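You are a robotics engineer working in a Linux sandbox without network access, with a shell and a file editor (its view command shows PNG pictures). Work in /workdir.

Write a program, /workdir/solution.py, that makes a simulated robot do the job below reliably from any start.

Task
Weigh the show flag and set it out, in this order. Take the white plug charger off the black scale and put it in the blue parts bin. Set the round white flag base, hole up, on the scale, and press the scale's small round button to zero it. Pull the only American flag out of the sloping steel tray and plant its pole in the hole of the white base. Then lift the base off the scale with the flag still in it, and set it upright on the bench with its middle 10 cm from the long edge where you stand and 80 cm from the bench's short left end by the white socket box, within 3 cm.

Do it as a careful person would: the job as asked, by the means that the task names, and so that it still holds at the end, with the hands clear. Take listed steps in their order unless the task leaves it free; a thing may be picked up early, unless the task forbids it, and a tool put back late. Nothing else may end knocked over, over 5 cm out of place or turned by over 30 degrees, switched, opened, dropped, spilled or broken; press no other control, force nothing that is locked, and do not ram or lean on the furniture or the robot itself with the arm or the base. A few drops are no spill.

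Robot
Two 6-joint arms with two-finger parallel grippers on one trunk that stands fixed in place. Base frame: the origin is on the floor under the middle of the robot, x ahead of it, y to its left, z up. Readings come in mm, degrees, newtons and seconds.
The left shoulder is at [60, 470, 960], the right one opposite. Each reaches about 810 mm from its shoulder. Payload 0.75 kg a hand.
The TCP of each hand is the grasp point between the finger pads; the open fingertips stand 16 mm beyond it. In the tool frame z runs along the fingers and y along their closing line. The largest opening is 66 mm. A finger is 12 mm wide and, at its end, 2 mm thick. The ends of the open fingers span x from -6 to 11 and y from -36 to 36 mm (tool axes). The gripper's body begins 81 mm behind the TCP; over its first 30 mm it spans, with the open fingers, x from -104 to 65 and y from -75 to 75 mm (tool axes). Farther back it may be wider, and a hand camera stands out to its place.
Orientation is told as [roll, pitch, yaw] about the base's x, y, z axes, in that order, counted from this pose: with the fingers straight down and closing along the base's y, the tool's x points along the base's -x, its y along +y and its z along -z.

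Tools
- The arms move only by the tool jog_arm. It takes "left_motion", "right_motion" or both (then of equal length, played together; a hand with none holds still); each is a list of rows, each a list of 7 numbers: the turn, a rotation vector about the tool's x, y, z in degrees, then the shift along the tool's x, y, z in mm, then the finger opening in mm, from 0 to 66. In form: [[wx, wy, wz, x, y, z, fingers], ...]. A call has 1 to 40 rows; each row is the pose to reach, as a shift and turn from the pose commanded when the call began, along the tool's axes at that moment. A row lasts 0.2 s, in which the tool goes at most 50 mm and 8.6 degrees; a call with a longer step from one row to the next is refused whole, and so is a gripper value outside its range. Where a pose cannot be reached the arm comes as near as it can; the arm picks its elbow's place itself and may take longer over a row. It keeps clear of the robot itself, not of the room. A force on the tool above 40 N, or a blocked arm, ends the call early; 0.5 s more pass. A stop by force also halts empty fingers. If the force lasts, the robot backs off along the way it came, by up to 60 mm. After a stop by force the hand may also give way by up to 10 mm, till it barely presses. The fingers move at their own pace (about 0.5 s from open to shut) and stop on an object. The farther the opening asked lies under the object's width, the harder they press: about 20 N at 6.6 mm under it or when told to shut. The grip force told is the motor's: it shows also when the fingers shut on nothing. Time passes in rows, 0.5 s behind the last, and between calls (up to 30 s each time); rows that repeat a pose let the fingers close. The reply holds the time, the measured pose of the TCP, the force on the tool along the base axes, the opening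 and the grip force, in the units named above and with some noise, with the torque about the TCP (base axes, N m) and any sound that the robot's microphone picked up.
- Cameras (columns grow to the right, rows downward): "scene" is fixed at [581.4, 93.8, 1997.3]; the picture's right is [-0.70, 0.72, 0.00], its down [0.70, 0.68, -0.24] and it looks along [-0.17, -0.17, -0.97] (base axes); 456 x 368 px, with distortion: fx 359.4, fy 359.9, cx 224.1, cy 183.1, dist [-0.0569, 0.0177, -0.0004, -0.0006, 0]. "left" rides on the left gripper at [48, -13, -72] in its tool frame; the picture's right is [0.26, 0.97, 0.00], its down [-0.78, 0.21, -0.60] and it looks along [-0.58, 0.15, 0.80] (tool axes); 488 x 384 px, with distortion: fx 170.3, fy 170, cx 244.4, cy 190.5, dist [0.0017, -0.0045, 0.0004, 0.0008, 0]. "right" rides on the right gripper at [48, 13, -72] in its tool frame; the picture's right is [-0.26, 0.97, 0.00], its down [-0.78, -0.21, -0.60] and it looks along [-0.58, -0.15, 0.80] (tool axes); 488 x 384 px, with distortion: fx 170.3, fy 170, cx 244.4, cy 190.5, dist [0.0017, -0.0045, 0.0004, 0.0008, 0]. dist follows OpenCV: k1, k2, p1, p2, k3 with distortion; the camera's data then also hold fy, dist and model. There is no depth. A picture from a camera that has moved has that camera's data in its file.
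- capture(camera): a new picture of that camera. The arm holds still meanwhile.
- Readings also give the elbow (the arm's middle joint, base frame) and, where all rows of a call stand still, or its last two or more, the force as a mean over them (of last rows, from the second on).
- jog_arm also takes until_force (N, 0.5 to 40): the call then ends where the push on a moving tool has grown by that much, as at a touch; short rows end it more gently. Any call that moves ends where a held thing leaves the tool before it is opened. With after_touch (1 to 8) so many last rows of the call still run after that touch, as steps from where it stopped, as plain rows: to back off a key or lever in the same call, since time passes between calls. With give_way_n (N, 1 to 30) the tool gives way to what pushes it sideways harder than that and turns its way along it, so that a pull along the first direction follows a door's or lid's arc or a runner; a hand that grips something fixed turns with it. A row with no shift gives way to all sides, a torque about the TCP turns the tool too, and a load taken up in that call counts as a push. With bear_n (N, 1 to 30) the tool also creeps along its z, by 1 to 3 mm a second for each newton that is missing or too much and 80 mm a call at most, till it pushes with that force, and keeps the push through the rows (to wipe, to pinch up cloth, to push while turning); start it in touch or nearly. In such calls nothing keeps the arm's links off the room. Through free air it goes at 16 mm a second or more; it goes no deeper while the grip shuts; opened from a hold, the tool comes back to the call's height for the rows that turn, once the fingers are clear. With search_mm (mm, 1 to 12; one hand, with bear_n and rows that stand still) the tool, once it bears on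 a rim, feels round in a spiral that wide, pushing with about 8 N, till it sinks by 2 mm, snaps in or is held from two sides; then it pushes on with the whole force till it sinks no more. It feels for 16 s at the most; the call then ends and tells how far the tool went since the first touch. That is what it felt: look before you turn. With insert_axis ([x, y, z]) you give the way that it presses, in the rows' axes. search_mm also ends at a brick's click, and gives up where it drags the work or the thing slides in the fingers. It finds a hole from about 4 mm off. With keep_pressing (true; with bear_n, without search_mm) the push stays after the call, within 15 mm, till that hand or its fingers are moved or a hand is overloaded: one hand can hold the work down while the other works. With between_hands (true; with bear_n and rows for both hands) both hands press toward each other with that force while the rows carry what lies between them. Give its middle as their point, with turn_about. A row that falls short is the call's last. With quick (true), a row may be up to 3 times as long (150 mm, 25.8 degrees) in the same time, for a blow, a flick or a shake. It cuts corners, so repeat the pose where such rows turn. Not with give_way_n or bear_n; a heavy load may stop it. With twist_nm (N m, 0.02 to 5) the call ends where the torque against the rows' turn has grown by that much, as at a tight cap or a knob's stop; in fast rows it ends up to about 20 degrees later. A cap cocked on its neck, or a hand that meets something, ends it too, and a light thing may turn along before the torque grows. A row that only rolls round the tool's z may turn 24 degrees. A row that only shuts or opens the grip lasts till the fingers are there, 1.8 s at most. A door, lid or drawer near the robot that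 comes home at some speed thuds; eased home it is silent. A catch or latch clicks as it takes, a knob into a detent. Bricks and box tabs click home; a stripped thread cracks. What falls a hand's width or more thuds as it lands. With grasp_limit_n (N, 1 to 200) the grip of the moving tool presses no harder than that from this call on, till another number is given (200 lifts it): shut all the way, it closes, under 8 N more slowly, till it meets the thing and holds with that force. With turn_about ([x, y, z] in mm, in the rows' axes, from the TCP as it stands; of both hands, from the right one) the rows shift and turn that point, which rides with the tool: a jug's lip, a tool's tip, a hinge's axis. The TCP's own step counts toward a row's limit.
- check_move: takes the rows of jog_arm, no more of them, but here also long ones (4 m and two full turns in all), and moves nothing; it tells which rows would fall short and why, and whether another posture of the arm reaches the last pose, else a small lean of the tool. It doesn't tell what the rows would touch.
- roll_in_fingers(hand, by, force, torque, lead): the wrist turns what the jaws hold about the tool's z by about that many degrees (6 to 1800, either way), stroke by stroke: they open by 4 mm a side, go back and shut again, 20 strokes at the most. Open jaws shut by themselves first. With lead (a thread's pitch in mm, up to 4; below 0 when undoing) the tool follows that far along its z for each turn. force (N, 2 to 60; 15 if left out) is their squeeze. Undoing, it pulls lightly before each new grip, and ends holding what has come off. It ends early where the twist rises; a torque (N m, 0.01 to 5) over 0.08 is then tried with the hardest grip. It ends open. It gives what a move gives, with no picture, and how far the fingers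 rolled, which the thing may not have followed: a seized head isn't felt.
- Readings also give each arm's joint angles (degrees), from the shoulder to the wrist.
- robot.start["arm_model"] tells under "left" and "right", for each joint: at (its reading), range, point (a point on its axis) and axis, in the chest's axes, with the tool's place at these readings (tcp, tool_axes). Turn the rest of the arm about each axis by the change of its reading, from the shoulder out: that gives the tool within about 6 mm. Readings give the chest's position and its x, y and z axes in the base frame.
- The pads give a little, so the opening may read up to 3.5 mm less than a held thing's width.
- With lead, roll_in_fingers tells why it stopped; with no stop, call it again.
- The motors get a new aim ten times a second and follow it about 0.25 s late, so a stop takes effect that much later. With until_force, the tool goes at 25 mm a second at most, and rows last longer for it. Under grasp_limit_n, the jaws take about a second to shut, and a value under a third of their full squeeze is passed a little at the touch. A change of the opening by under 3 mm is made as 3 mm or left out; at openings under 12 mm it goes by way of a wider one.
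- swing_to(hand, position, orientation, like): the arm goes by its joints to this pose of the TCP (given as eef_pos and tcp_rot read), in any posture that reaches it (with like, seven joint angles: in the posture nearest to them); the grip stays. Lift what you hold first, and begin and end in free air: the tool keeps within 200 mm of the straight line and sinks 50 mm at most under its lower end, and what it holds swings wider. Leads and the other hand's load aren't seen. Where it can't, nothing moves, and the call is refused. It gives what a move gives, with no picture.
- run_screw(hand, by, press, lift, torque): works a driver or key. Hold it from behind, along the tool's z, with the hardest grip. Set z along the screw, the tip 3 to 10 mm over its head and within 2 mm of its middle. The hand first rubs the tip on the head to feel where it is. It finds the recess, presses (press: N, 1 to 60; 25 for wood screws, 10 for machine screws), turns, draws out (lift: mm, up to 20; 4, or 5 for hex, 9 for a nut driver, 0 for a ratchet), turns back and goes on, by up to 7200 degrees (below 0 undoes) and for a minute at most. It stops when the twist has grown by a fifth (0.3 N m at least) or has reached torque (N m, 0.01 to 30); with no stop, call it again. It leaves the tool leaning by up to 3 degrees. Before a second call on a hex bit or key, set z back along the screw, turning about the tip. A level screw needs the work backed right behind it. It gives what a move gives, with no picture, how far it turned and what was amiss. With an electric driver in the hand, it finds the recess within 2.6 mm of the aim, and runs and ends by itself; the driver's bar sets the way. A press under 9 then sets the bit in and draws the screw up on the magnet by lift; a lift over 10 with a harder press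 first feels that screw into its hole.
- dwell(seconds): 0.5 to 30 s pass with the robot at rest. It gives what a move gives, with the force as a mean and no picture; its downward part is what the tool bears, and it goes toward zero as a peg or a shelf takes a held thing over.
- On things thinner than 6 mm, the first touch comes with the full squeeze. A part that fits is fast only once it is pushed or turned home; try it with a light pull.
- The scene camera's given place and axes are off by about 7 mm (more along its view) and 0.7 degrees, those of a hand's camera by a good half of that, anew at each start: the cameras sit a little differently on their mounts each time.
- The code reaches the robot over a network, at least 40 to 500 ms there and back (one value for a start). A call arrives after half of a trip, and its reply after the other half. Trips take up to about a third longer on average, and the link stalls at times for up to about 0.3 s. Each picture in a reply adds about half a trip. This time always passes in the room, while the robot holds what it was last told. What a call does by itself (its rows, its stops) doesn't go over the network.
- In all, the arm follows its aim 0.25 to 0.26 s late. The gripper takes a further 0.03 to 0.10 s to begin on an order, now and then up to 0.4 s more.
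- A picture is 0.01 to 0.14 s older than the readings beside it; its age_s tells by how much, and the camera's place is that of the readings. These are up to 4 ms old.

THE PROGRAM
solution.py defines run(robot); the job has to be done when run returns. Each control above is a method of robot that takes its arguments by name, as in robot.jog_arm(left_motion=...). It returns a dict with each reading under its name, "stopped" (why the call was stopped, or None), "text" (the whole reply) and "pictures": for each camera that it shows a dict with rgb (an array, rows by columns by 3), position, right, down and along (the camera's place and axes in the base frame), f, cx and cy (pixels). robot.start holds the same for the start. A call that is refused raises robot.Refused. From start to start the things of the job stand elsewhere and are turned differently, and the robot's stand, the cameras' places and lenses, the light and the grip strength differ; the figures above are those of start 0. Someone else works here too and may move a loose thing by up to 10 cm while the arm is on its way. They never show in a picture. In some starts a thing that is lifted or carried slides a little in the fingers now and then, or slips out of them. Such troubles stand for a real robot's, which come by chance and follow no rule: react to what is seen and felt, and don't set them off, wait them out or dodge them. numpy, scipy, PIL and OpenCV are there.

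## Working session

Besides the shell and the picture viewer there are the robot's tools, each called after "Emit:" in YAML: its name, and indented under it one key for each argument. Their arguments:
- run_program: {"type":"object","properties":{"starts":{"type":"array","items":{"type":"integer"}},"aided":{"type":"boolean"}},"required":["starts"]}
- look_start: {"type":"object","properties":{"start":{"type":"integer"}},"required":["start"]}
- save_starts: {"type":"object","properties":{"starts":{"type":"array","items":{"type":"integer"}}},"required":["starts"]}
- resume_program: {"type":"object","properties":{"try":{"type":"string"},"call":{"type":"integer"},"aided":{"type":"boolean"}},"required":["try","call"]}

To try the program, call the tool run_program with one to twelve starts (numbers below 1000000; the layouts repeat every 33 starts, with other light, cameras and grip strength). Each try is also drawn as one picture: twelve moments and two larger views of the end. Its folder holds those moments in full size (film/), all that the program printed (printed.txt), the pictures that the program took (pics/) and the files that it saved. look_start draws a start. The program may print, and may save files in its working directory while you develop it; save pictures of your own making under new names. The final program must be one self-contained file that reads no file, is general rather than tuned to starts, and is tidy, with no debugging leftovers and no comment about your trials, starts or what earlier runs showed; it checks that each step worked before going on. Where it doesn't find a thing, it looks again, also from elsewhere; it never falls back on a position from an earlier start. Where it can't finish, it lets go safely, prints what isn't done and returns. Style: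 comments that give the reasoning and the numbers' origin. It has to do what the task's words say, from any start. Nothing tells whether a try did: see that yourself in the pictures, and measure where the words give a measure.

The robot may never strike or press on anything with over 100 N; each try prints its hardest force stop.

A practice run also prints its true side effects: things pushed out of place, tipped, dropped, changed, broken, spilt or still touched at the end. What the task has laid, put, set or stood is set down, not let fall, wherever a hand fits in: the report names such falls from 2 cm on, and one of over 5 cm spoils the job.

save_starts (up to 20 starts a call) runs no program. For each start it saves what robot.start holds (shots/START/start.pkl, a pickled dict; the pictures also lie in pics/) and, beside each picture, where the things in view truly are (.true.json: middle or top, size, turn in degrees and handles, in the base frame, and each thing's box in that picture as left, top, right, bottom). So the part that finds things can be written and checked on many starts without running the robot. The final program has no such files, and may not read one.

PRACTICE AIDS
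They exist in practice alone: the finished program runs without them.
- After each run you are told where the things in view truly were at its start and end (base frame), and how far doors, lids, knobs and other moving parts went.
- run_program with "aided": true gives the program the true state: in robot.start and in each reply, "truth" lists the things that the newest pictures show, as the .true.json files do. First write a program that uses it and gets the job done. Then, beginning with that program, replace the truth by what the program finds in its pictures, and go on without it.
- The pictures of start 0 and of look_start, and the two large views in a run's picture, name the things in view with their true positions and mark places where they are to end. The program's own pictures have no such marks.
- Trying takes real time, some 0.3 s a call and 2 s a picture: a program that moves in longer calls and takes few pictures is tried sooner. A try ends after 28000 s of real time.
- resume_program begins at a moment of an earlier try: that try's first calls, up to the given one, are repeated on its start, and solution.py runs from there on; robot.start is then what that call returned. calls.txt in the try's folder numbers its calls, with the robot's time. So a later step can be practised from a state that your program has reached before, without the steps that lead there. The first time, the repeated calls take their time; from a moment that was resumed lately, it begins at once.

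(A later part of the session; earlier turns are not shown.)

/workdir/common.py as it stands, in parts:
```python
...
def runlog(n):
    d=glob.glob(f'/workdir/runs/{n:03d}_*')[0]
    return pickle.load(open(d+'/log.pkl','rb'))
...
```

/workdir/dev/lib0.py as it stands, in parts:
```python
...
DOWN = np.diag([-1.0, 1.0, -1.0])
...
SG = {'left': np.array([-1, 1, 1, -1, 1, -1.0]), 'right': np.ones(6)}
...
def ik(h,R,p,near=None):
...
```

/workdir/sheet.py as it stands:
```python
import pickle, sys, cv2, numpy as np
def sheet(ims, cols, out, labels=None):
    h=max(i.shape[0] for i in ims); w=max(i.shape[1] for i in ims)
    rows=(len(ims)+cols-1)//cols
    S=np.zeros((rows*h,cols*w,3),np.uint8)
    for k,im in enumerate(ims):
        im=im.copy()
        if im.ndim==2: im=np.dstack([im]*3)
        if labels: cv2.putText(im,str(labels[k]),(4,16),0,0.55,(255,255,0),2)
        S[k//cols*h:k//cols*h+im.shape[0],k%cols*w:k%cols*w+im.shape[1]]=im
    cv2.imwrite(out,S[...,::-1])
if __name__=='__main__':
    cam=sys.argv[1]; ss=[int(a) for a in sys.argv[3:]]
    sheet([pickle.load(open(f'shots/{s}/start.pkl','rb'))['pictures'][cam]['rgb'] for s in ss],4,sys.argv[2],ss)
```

View /workdir/v/a.png

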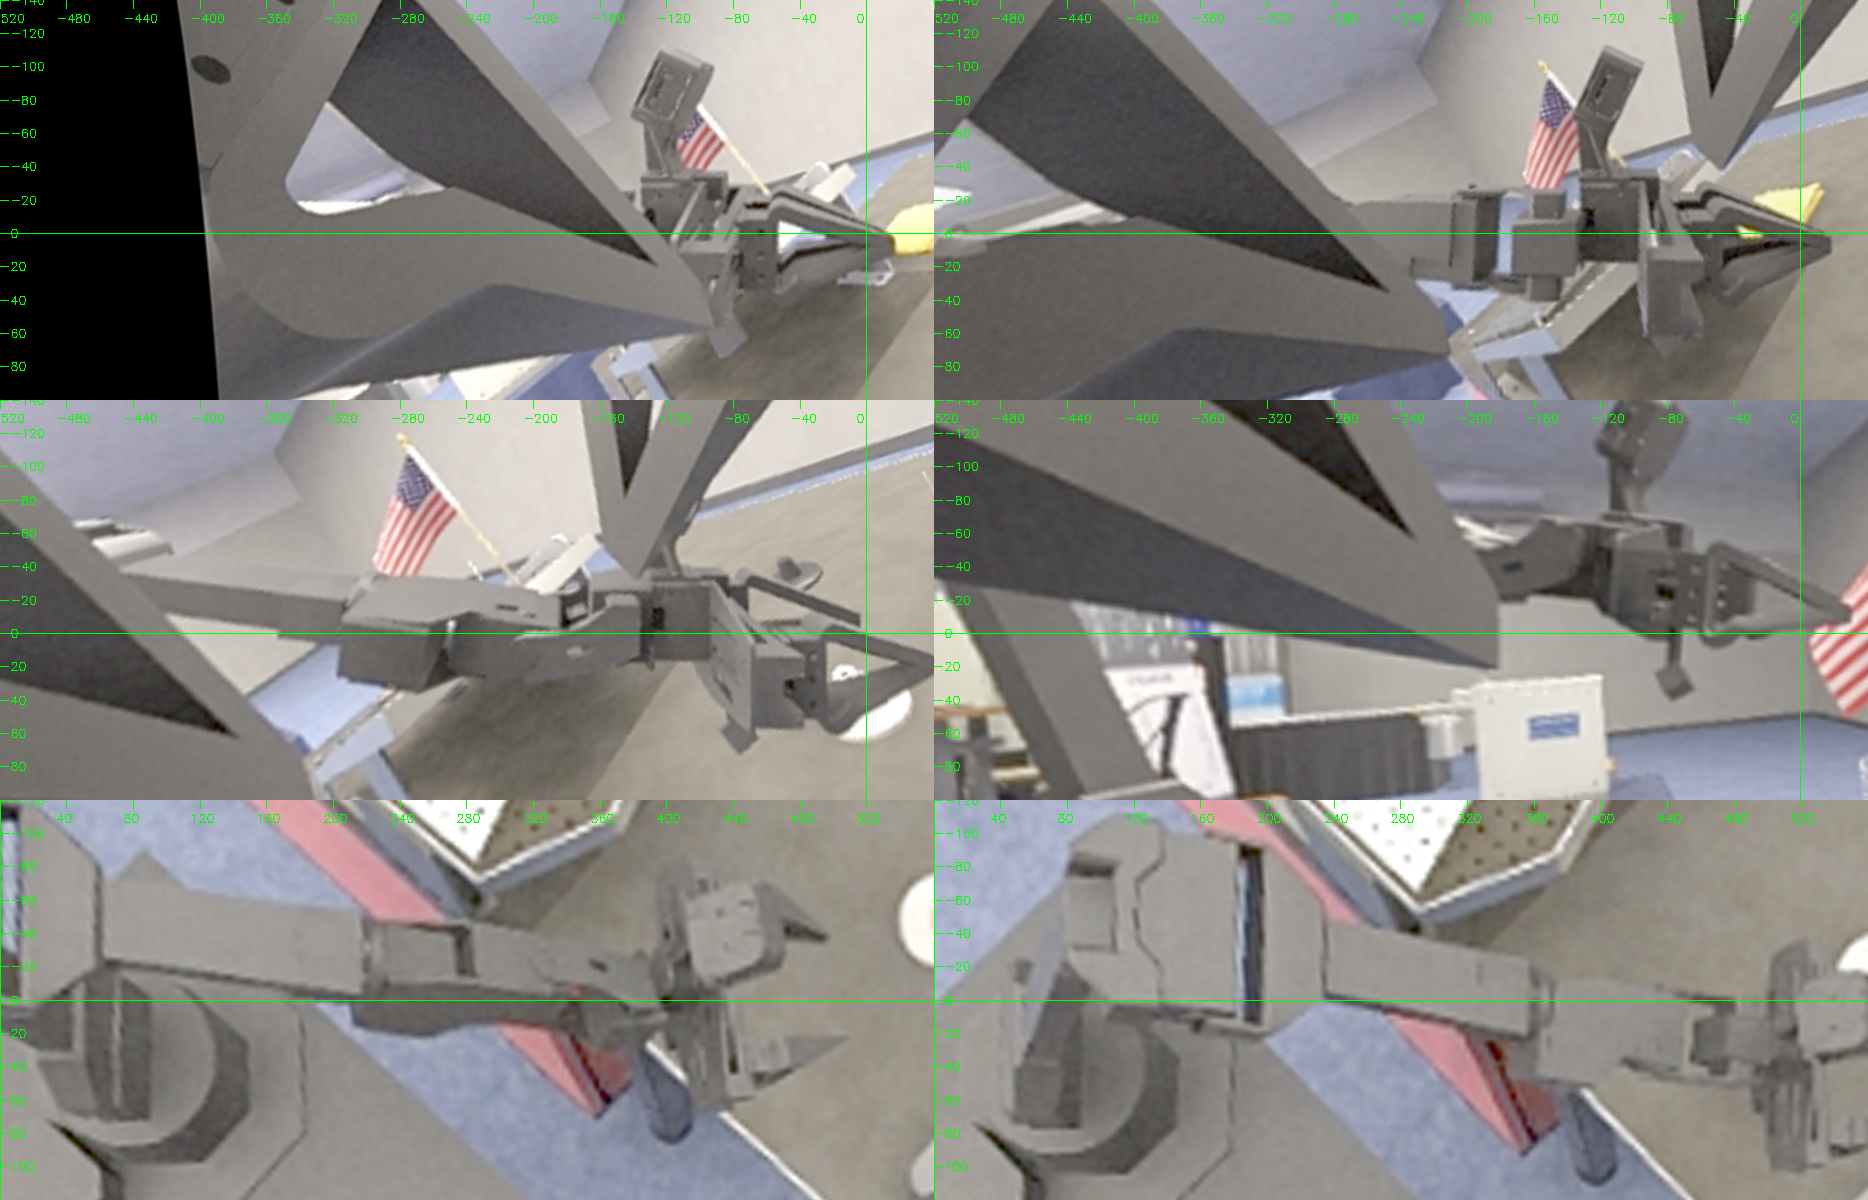

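```bash
cd /workdir
python3 - <<'E'
from ba1 import *
L=runlog(5)
D=[]
for h in('left','right'):
    r=L[0][2]; Rc_=Rot.from_euler('xyz',r[h+'_tcp_rot'],degrees=True).as_matrix()@DOWN; pc=np.array(r[h+'_eef_pos'])
    print(Rot.from_matrix(Rc_@DOWN).as_euler('xyz',degrees=True),pc)
    Rc_=DOWN.copy()
    if h=='left': pc=np.array([300,470,1160.])
    else: pc=pc+[0,0,2]
    qprev=np.delete(r[h+'_joint angles'],2)*SG[h]
    for n,k,r in L[1:]:
        if n=='jog_arm' and h+'_motion' in k:
            row=np.array(k[h+'_motion'][-1]); pc=pc+Rc_@row[3:6]; Rc_=Rc_@Rot.from_rotvec(row[:3],degrees=True).as_matrix()
            q=np.delete(r[h+'_joint angles'],2)*SG[h]; qc=ik(h,Rc_,pc,q)
            if 'short' in r['text']: print('short',h); break
            if qc is not None: D.append((h,q,q-qc,q-qprev))
            qprev=q
q=np.array([d[1] for d in D]); lag=np.array([d[2] for d in D]); dq=np.array([d[3] for d in D])
s=lambda a:np.sin(np.radians(a))
el=306*s(q[:,1]+11.2); wr=el+300*s(q[:,1]+q[:,2])
for j in range(6):
    for sg in (1,-1):
        m=dq[:,j]*sg>4
        x={1:(el+wr)/2,2:wr-el}.get(j,wr)
        c=np.polyfit(x[m],lag[m,j],1)
        print(j+1,sg,m.sum(),'mean',lag[m,j].mean().round(2),'sd',lag[m,j].std().round(2),'fit',c.round(4),'res',(lag[m,j]-np.polyval(c,x[m])).std().round(2))
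m=dq[:,1]<-4
print(np.c_[(el+wr)/2,dq[:,1],lag[:,1]][m][np.argsort(((el+wr)/2)[m])].round(1).T)
E
```

```text
[-6.21202086e-18  5.00000000e-01 -1.00000000e-01] [ 300.7  470.2 1157.5]
[-0.3  0.2  0.1] [ 273.4 -226.3 1201.8]
1 1 20 mean -0.2 sd 0.18 fit [ 0.0007 -0.4929] res 0.17
1 -1 29 mean 0.11 sd 0.17 fit [-0.0005  0.3352] res 0.16
2 1 25 mean -0.38 sd 0.63 fit [ 0.0068 -2.8174] res 0.59
2 -1 28 mean 1.94 sd 0.33 fit [0.0041 0.8273] res 0.23
3 1 34 mean -0.18 sd 0.43 fit [ 0.0006 -0.356 ] res 0.43
3 -1 27 mean 1.37 sd 1.06 fit [ 0.0092 -1.3162] res 1.06
4 1 28 mean -0.22 sd 0.2 fit [ 0.0015 -0.9503] res 0.18
4 -1 22 mean -7.82 sd 37.5 fit [-0.1104 43.3581] res 36.83
5 1 29 mean 5.94 sd 33.61 fit [  0.0898 -38.7502] res 33.43
5 -1 32 mean 0.44 sd 0.36 fit [-5.000e-04  6.419e-01] res 0.36
6 1 33 mean 5.14 sd 30.86 fit [  0.0599 -22.5485] res 30.56
6 -1 32 mean 0.43 sd 0.21 fit [-5.00e-04  6.48e-01] res 0.21
[[ 98.1 166.2 198.1 216.2 221.  232.1 236.  239.7 244.  253.1 261.4 264.7
  276.2 277.5 281.9 284.2 284.5 287.  292.2 307.5 312.4 315.3 320.2 335.1
  337.9 350.9 366.4 369.3]
 [-51.5 -41.1 -41.6 -37.5 -21.6 -32.7  -5.1 -19.6 -26.9  -6.3 -13.7 -22.1
  -27.8 -12.1 -17.6 -14.7 -18.6  -7.1 -26.7  -8.   -5.8 -18.  -15.6  -9.4
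  -25.1 -22.  -21.4 -21.9]
 [  1.2   1.6   1.3   1.6   1.7   1.6   1.8   1.6   1.7   2.    1.9   2.2
    1.8   2.4   2.2   2.    2.1   2.3   2.5   1.8   1.7   1.8   2.    2.5
    2.3   2.2   2.1   2.3]]
```

```bash
cd /workdir && ls -la && cat common.py && cat dev/lib0.py
```

```text
total 61668
drwxr-xr-x  8 agent agent     4096 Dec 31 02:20 .
drwxr-xr-x 22 root  root      4096 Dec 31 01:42 ..
-rw-r--r--  1 agent agent      713 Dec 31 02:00 allthings.py
-rw-r--r--  1 agent agent     2201 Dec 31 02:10 ba1.py
-rw-r--r--  1 agent agent      986 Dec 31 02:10 ba2.py
-rw-r--r--  1 agent agent     4346 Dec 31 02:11 ba3.py
-rw-r--r--  1 agent agent 62892005 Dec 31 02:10 ba5.pkl
-rw-r--r--  1 agent agent     1284 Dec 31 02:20 cal1.py
-rw-r--r--  1 agent agent     3152 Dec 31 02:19 common.py
drwxr-xr-x  2 agent agent     4096 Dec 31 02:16 dev
-rw-r--r--  1 agent agent     6562 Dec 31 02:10 p5.pkl
-rw-r--r--  1 agent agent   160904 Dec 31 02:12 p5b.pkl
drwxr-xr-x  2 agent agent     4096 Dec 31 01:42 pics
drwxr-xr-x  7 agent agent     4096 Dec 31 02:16 runs
-rw-r--r--  1 agent agent      697 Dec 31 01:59 sheet.py
drwxr-xr-x 42 agent agent     4096 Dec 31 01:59 shots
-rw-r--r--  1 agent agent     4728 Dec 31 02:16 solution.py
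drwxr-xr-x  3 agent agent     4096 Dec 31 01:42 start0
-rw-r--r--  1 agent agent     1050 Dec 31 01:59 tab.py
drwxr-xr-x  2 agent agent     4096 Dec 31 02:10 v
import pickle, json, cv2, numpy as np
from sheet import sheet
def load(s): return pickle.load(open(f'/workdir/shots/{s}/start.pkl','rb'))
def truth(s):
    T={}
    for c in ['scene','left','right']:
        for t in json.load(open(f'/workdir/shots/{s}/pics/000_{c}.true.json'))['things']:
            if t['name']=='flag cloth' and t['centre'][2]<1000: continue
            T.setdefault(t['name'],t)
    return T
def corner(s):
    b=truth(s)['demo bench']['top']; return np.array([b[0]-370,b[1]+680,790.])
def KD(p): return np.array([[p['f'],0,p['cx']],[0,p['fy'],p['cy']],[0,0,1.]]),np.array(p['dist'],float)
def Rc(p):
    R=np.array([p['right'],p['down'],p['along']],float); u,_,v=np.linalg.svd(R); return u@v
def proj(p,X):
    K,D=KD(p); Xc=(np.asarray(X,float).reshape(-1,3)-p['position'])@Rc(p).T
    return cv2.projectPoints(Xc,np.zeros(3),np.zeros(3),K,D)[0].reshape(-1,2)
def ray(p,uv):
    K,D=KD(p); n=cv2.undistortPoints(np.asarray(uv,float).reshape(-1,1,2),K,D).reshape(-1,2)
    d=np.c_[n,np.ones(len(n))]@Rc(p); return d/np.linalg.norm(d,axis=1)[:,None]
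def crop(im,c,r,k,grid=0,interp=cv2.INTER_CUBIC):
    x0,y0=int(c[0])-r,int(c[1])-r
    M=np.array([[k,0,-x0*k+(k-1)/2],[0,k,-y0*k+(k-1)/2]],float)
    o=cv2.warpAffine(im,M,(2*r*k,2*r*k),flags=interp)
    if grid:
        for x in range((x0//grid+1)*grid,x0+2*r,grid):
            X=int((x-x0)*k+(k-1)/2); cv2.line(o,(X,0),(X,8),(0,255,0),1); cv2.putText(o,str(x),(X+2,30),0,0.4,(0,255,0),1)
        for y in range((y0//grid+1)*grid,y0+2*r,grid):
            Y=int((y-y0)*k+(k-1)/2); cv2.line(o,(0,Y),(8,Y),(0,255,0),1); cv2.putText(o,str(y),(10,Y+4),0,0.4,(0,255,0),1)
    return o
import glob
def runlog(n):
    d=glob.glob(f'/workdir/runs/{n:03d}_*')[0]
    return pickle.load(open(d+'/log.pkl','rb'))
def ortho(p,x0,x1,y0,y1,res,z=790.,img=None):
    xs=np.arange(x0,x1,res); ys=np.arange(y0,y1,res)
    X,Y=np.meshgrid(xs,ys,indexing='ij')
    P=np.stack([X,Y,np.full_like(X,z,dtype=float)],-1)
    C=(P-p['position'])@Rc(p).T
    ok=C[...,2]>10; zz=np.where(ok,C[...,2],1)
    x=C[...,0]/zz;y=C[...,1]/zz; r2=x*x+y*y; k1,k2,p1,p2,k3=p['dist']
    ok&=r2<4
    f=1+k1*r2+k2*r2*r2
    u=(x*f+2*p1*x*y+p2*(r2+2*x*x))*p['f']+p['cx']; v=(y*f+p1*(r2+2*y*y)+2*p2*x*y)*p['fy']+p['cy']
    u[~ok]=-10
    return cv2.remap(p['rgb'] if img is None else img,u.astype(np.float32),v.astype(np.float32),cv2.INTER_CUBIC)
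def plot(series,out,w=620,h=300,cols=3,titles=None):
    ims=[]
    for k,ss in enumerate(series):
        im=np.full((h,w,3),255,np.uint8); A=np.concatenate([np.asarray(s,float) for s in ss]); lo,hi=A.min(),A.max(); hi+=1e-6
        for s,c in zip(ss,[(255,0,0),(0,0,255),(0,160,0),(0,0,0)]):
            s=np.asarray(s,float); P=np.c_[np.linspace(45,w-5,len(s)),h-10-(s-lo)/(hi-lo)*(h-30)].astype(np.int32)
            cv2.polylines(im,[P],False,c,1,cv2.LINE_AA)
            for q in P: cv2.circle(im,tuple(map(int,q)),1,c,-1)
        for v in np.linspace(lo,hi,6): cv2.putText(im,'%.2f'%v,(0,int(h-8-(v-lo)/(hi-lo)*(h-30))),0,0.38,(0,0,0),1)
        if titles: cv2.putText(im,str(titles[k]),(w//2,14),0,0.5,(0,0,0),1)
        ims.append(im)
    sheet(ims,cols,out)
import pickle
import numpy as np
import cv2
from scipy.spatial.transform import Rotation as Rot

DOWN = np.diag([-1.0, 1.0, -1.0])
SH = {'left': np.array([60.0, 470.0, 960.0]), 'right': np.array([60.0, -470.0, 960.0])}
SG = {'left': np.array([-1, 1, 1, -1, 1, -1.0]), 'right': np.ones(6)}
LO = np.array([-175, -104, 2, -175, -105, -175.0]); HI = np.array([175, 70, 178, 175, 126, 175.0])
def Rz(a):
    a=np.radians(a); c,s=np.cos(a),np.sin(a); return np.array([[c,-s,0],[s,c,0],[0,0,1]])
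def Ry(a):
    a=np.radians(a); c,s=np.cos(a),np.sin(a); return np.array([[c,0,s],[0,1,0],[-s,0,c]])
def fk(h,q):
    R=Rz(q[0])@Ry(q[1]); e=SH[h]+R@[59.55,0,300]
    R=R@Ry(q[2]); w=e+R@[0,0,300]
    R=R@Rz(q[3])@Ry(q[4])@Rz(q[5])
    return R,w+R@[0,0,199.8]
def ik(h,R,p,near=None):
    w=p-R[:,2]*199.8-SH[h]; r=np.hypot(w[0],w[1]); d=np.linalg.norm(w); a=np.hypot(59.55,300); off=np.degrees(np.arctan2(59.55,300))
    if d>a+300: return None
    q1=np.degrees(np.arctan2(w[1],w[0]))
    bend=np.degrees(np.arccos((d*d-a*a-9e4)/(2*a*300)))
    q2=np.degrees(np.arctan2(r,w[2])-np.arccos((d*d+a*a-9e4)/(2*a*d)))-off
    q3=bend+off
    M=(Rz(q1)@Ry(q2+q3)).T@R
    q5=np.degrees(np.arccos(np.clip(M[2,2],-1,1))); q4=np.degrees(np.arctan2(M[1,2],M[0,2])); q6=np.degrees(np.arctan2(M[2,1],-M[2,0]))
    wr=lambda x:(x+180)%360-180
    S=[np.array([q1,q2,q3,q4,q5,q6]),np.array([q1,q2,q3,wr(q4+180),-q5,wr(q6+180)])]
    S=[q for q in S if (q>=LO).all() and (q<=HI).all()]
    if not S: return None
    return min(S,key=lambda q:np.abs(q-(near if near is not None else 0))[[3,5]].sum())
def tool(az,tilt,roll=0):
    return Rz(az)@Ry(180-tilt)@Rz(roll)
class Dev:
    def __init__(s,robot):
        s.r=robot; s.last=robot.start; s.log=[('start',None,robot.start)]; s.gap={'left':66,'right':66}
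    def call(s,name,**k):
        r=getattr(s.r,name)(**k); s.log.append((name,k,r))
        if 'left_eef_pos' in r: s.last=r
        if r.get('stopped'): print('STOP',name,r['stopped'])
        return r
    def pose(s,h):
        return Rot.from_euler('xyz',s.last[h+'_tcp_rot'],degrees=True).as_matrix()@DOWN,np.array(s.last[h+'_eef_pos'])
    def q(s,h): return np.delete(s.last[h+'_joint angles'],2)*SG[h]
    def rows(s,h,poses,gap=None):
        R0,p0=s.pose(h)
        if gap is not None: s.gap[h]=gap
        return [[*map(float,Rot.from_matrix(R0.T@R).as_rotvec(degrees=True)),*map(float,R0.T@(p-p0)),s.gap[h]] for R,p in poses]
    def goq(s,h,q,**k):
        for it in range(4):
            q0=s.q(h); P=[fk(h,q0+(q-q0)*t) for t in np.linspace(0,1,41)]
            L=sum(max(np.linalg.norm(a[1]-b[1])/35,Rot.from_matrix(a[0].T@b[0]).magnitude()*57.3/7) for a,b in zip(P,P[1:]))
            n=max(1,int(np.ceil(L*1.15)))
            r=s.call('jog_arm',**{h+'_motion':s.rows(h,[fk(h,q0+(q-q0)*t) for t in np.linspace(0,1,n+1)[1:41]])},**k)
            if n<=40: return r
    def go(s,h,R,p,**k):
        q=ik(h,R,np.array(p,float),s.q(h))
        if q is None: print('unreachable',h,p); return None
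        return s.goq(h,q,**k)
    def line(s,h,R,p,step=30,gap=None,**k):
        R0,p0=s.pose(h); v=Rot.from_matrix(R0.T@R).as_rotvec(); n=int(max(1,np.ceil(np.linalg.norm(p-p0)/step),np.ceil(np.linalg.norm(v)*57.3/7)))
        return s.call('jog_arm',**{h+'_motion':s.rows(h,[(R0@Rot.from_rotvec(v*t).as_matrix(),p0+(p-p0)*t) for t in np.linspace(0,1,n+1)[1:]],gap)},**k)
    def grip(s,h,gap,**k):
        s.gap[h]=gap; return s.call('jog_arm',**{h+'_motion':[[0,0,0,0,0,0,gap]]},**k)
    def cap(s,c): return s.call('capture',camera=c)
    def save(s): pickle.dump(s.log,open('log.pkl','wb'))
```

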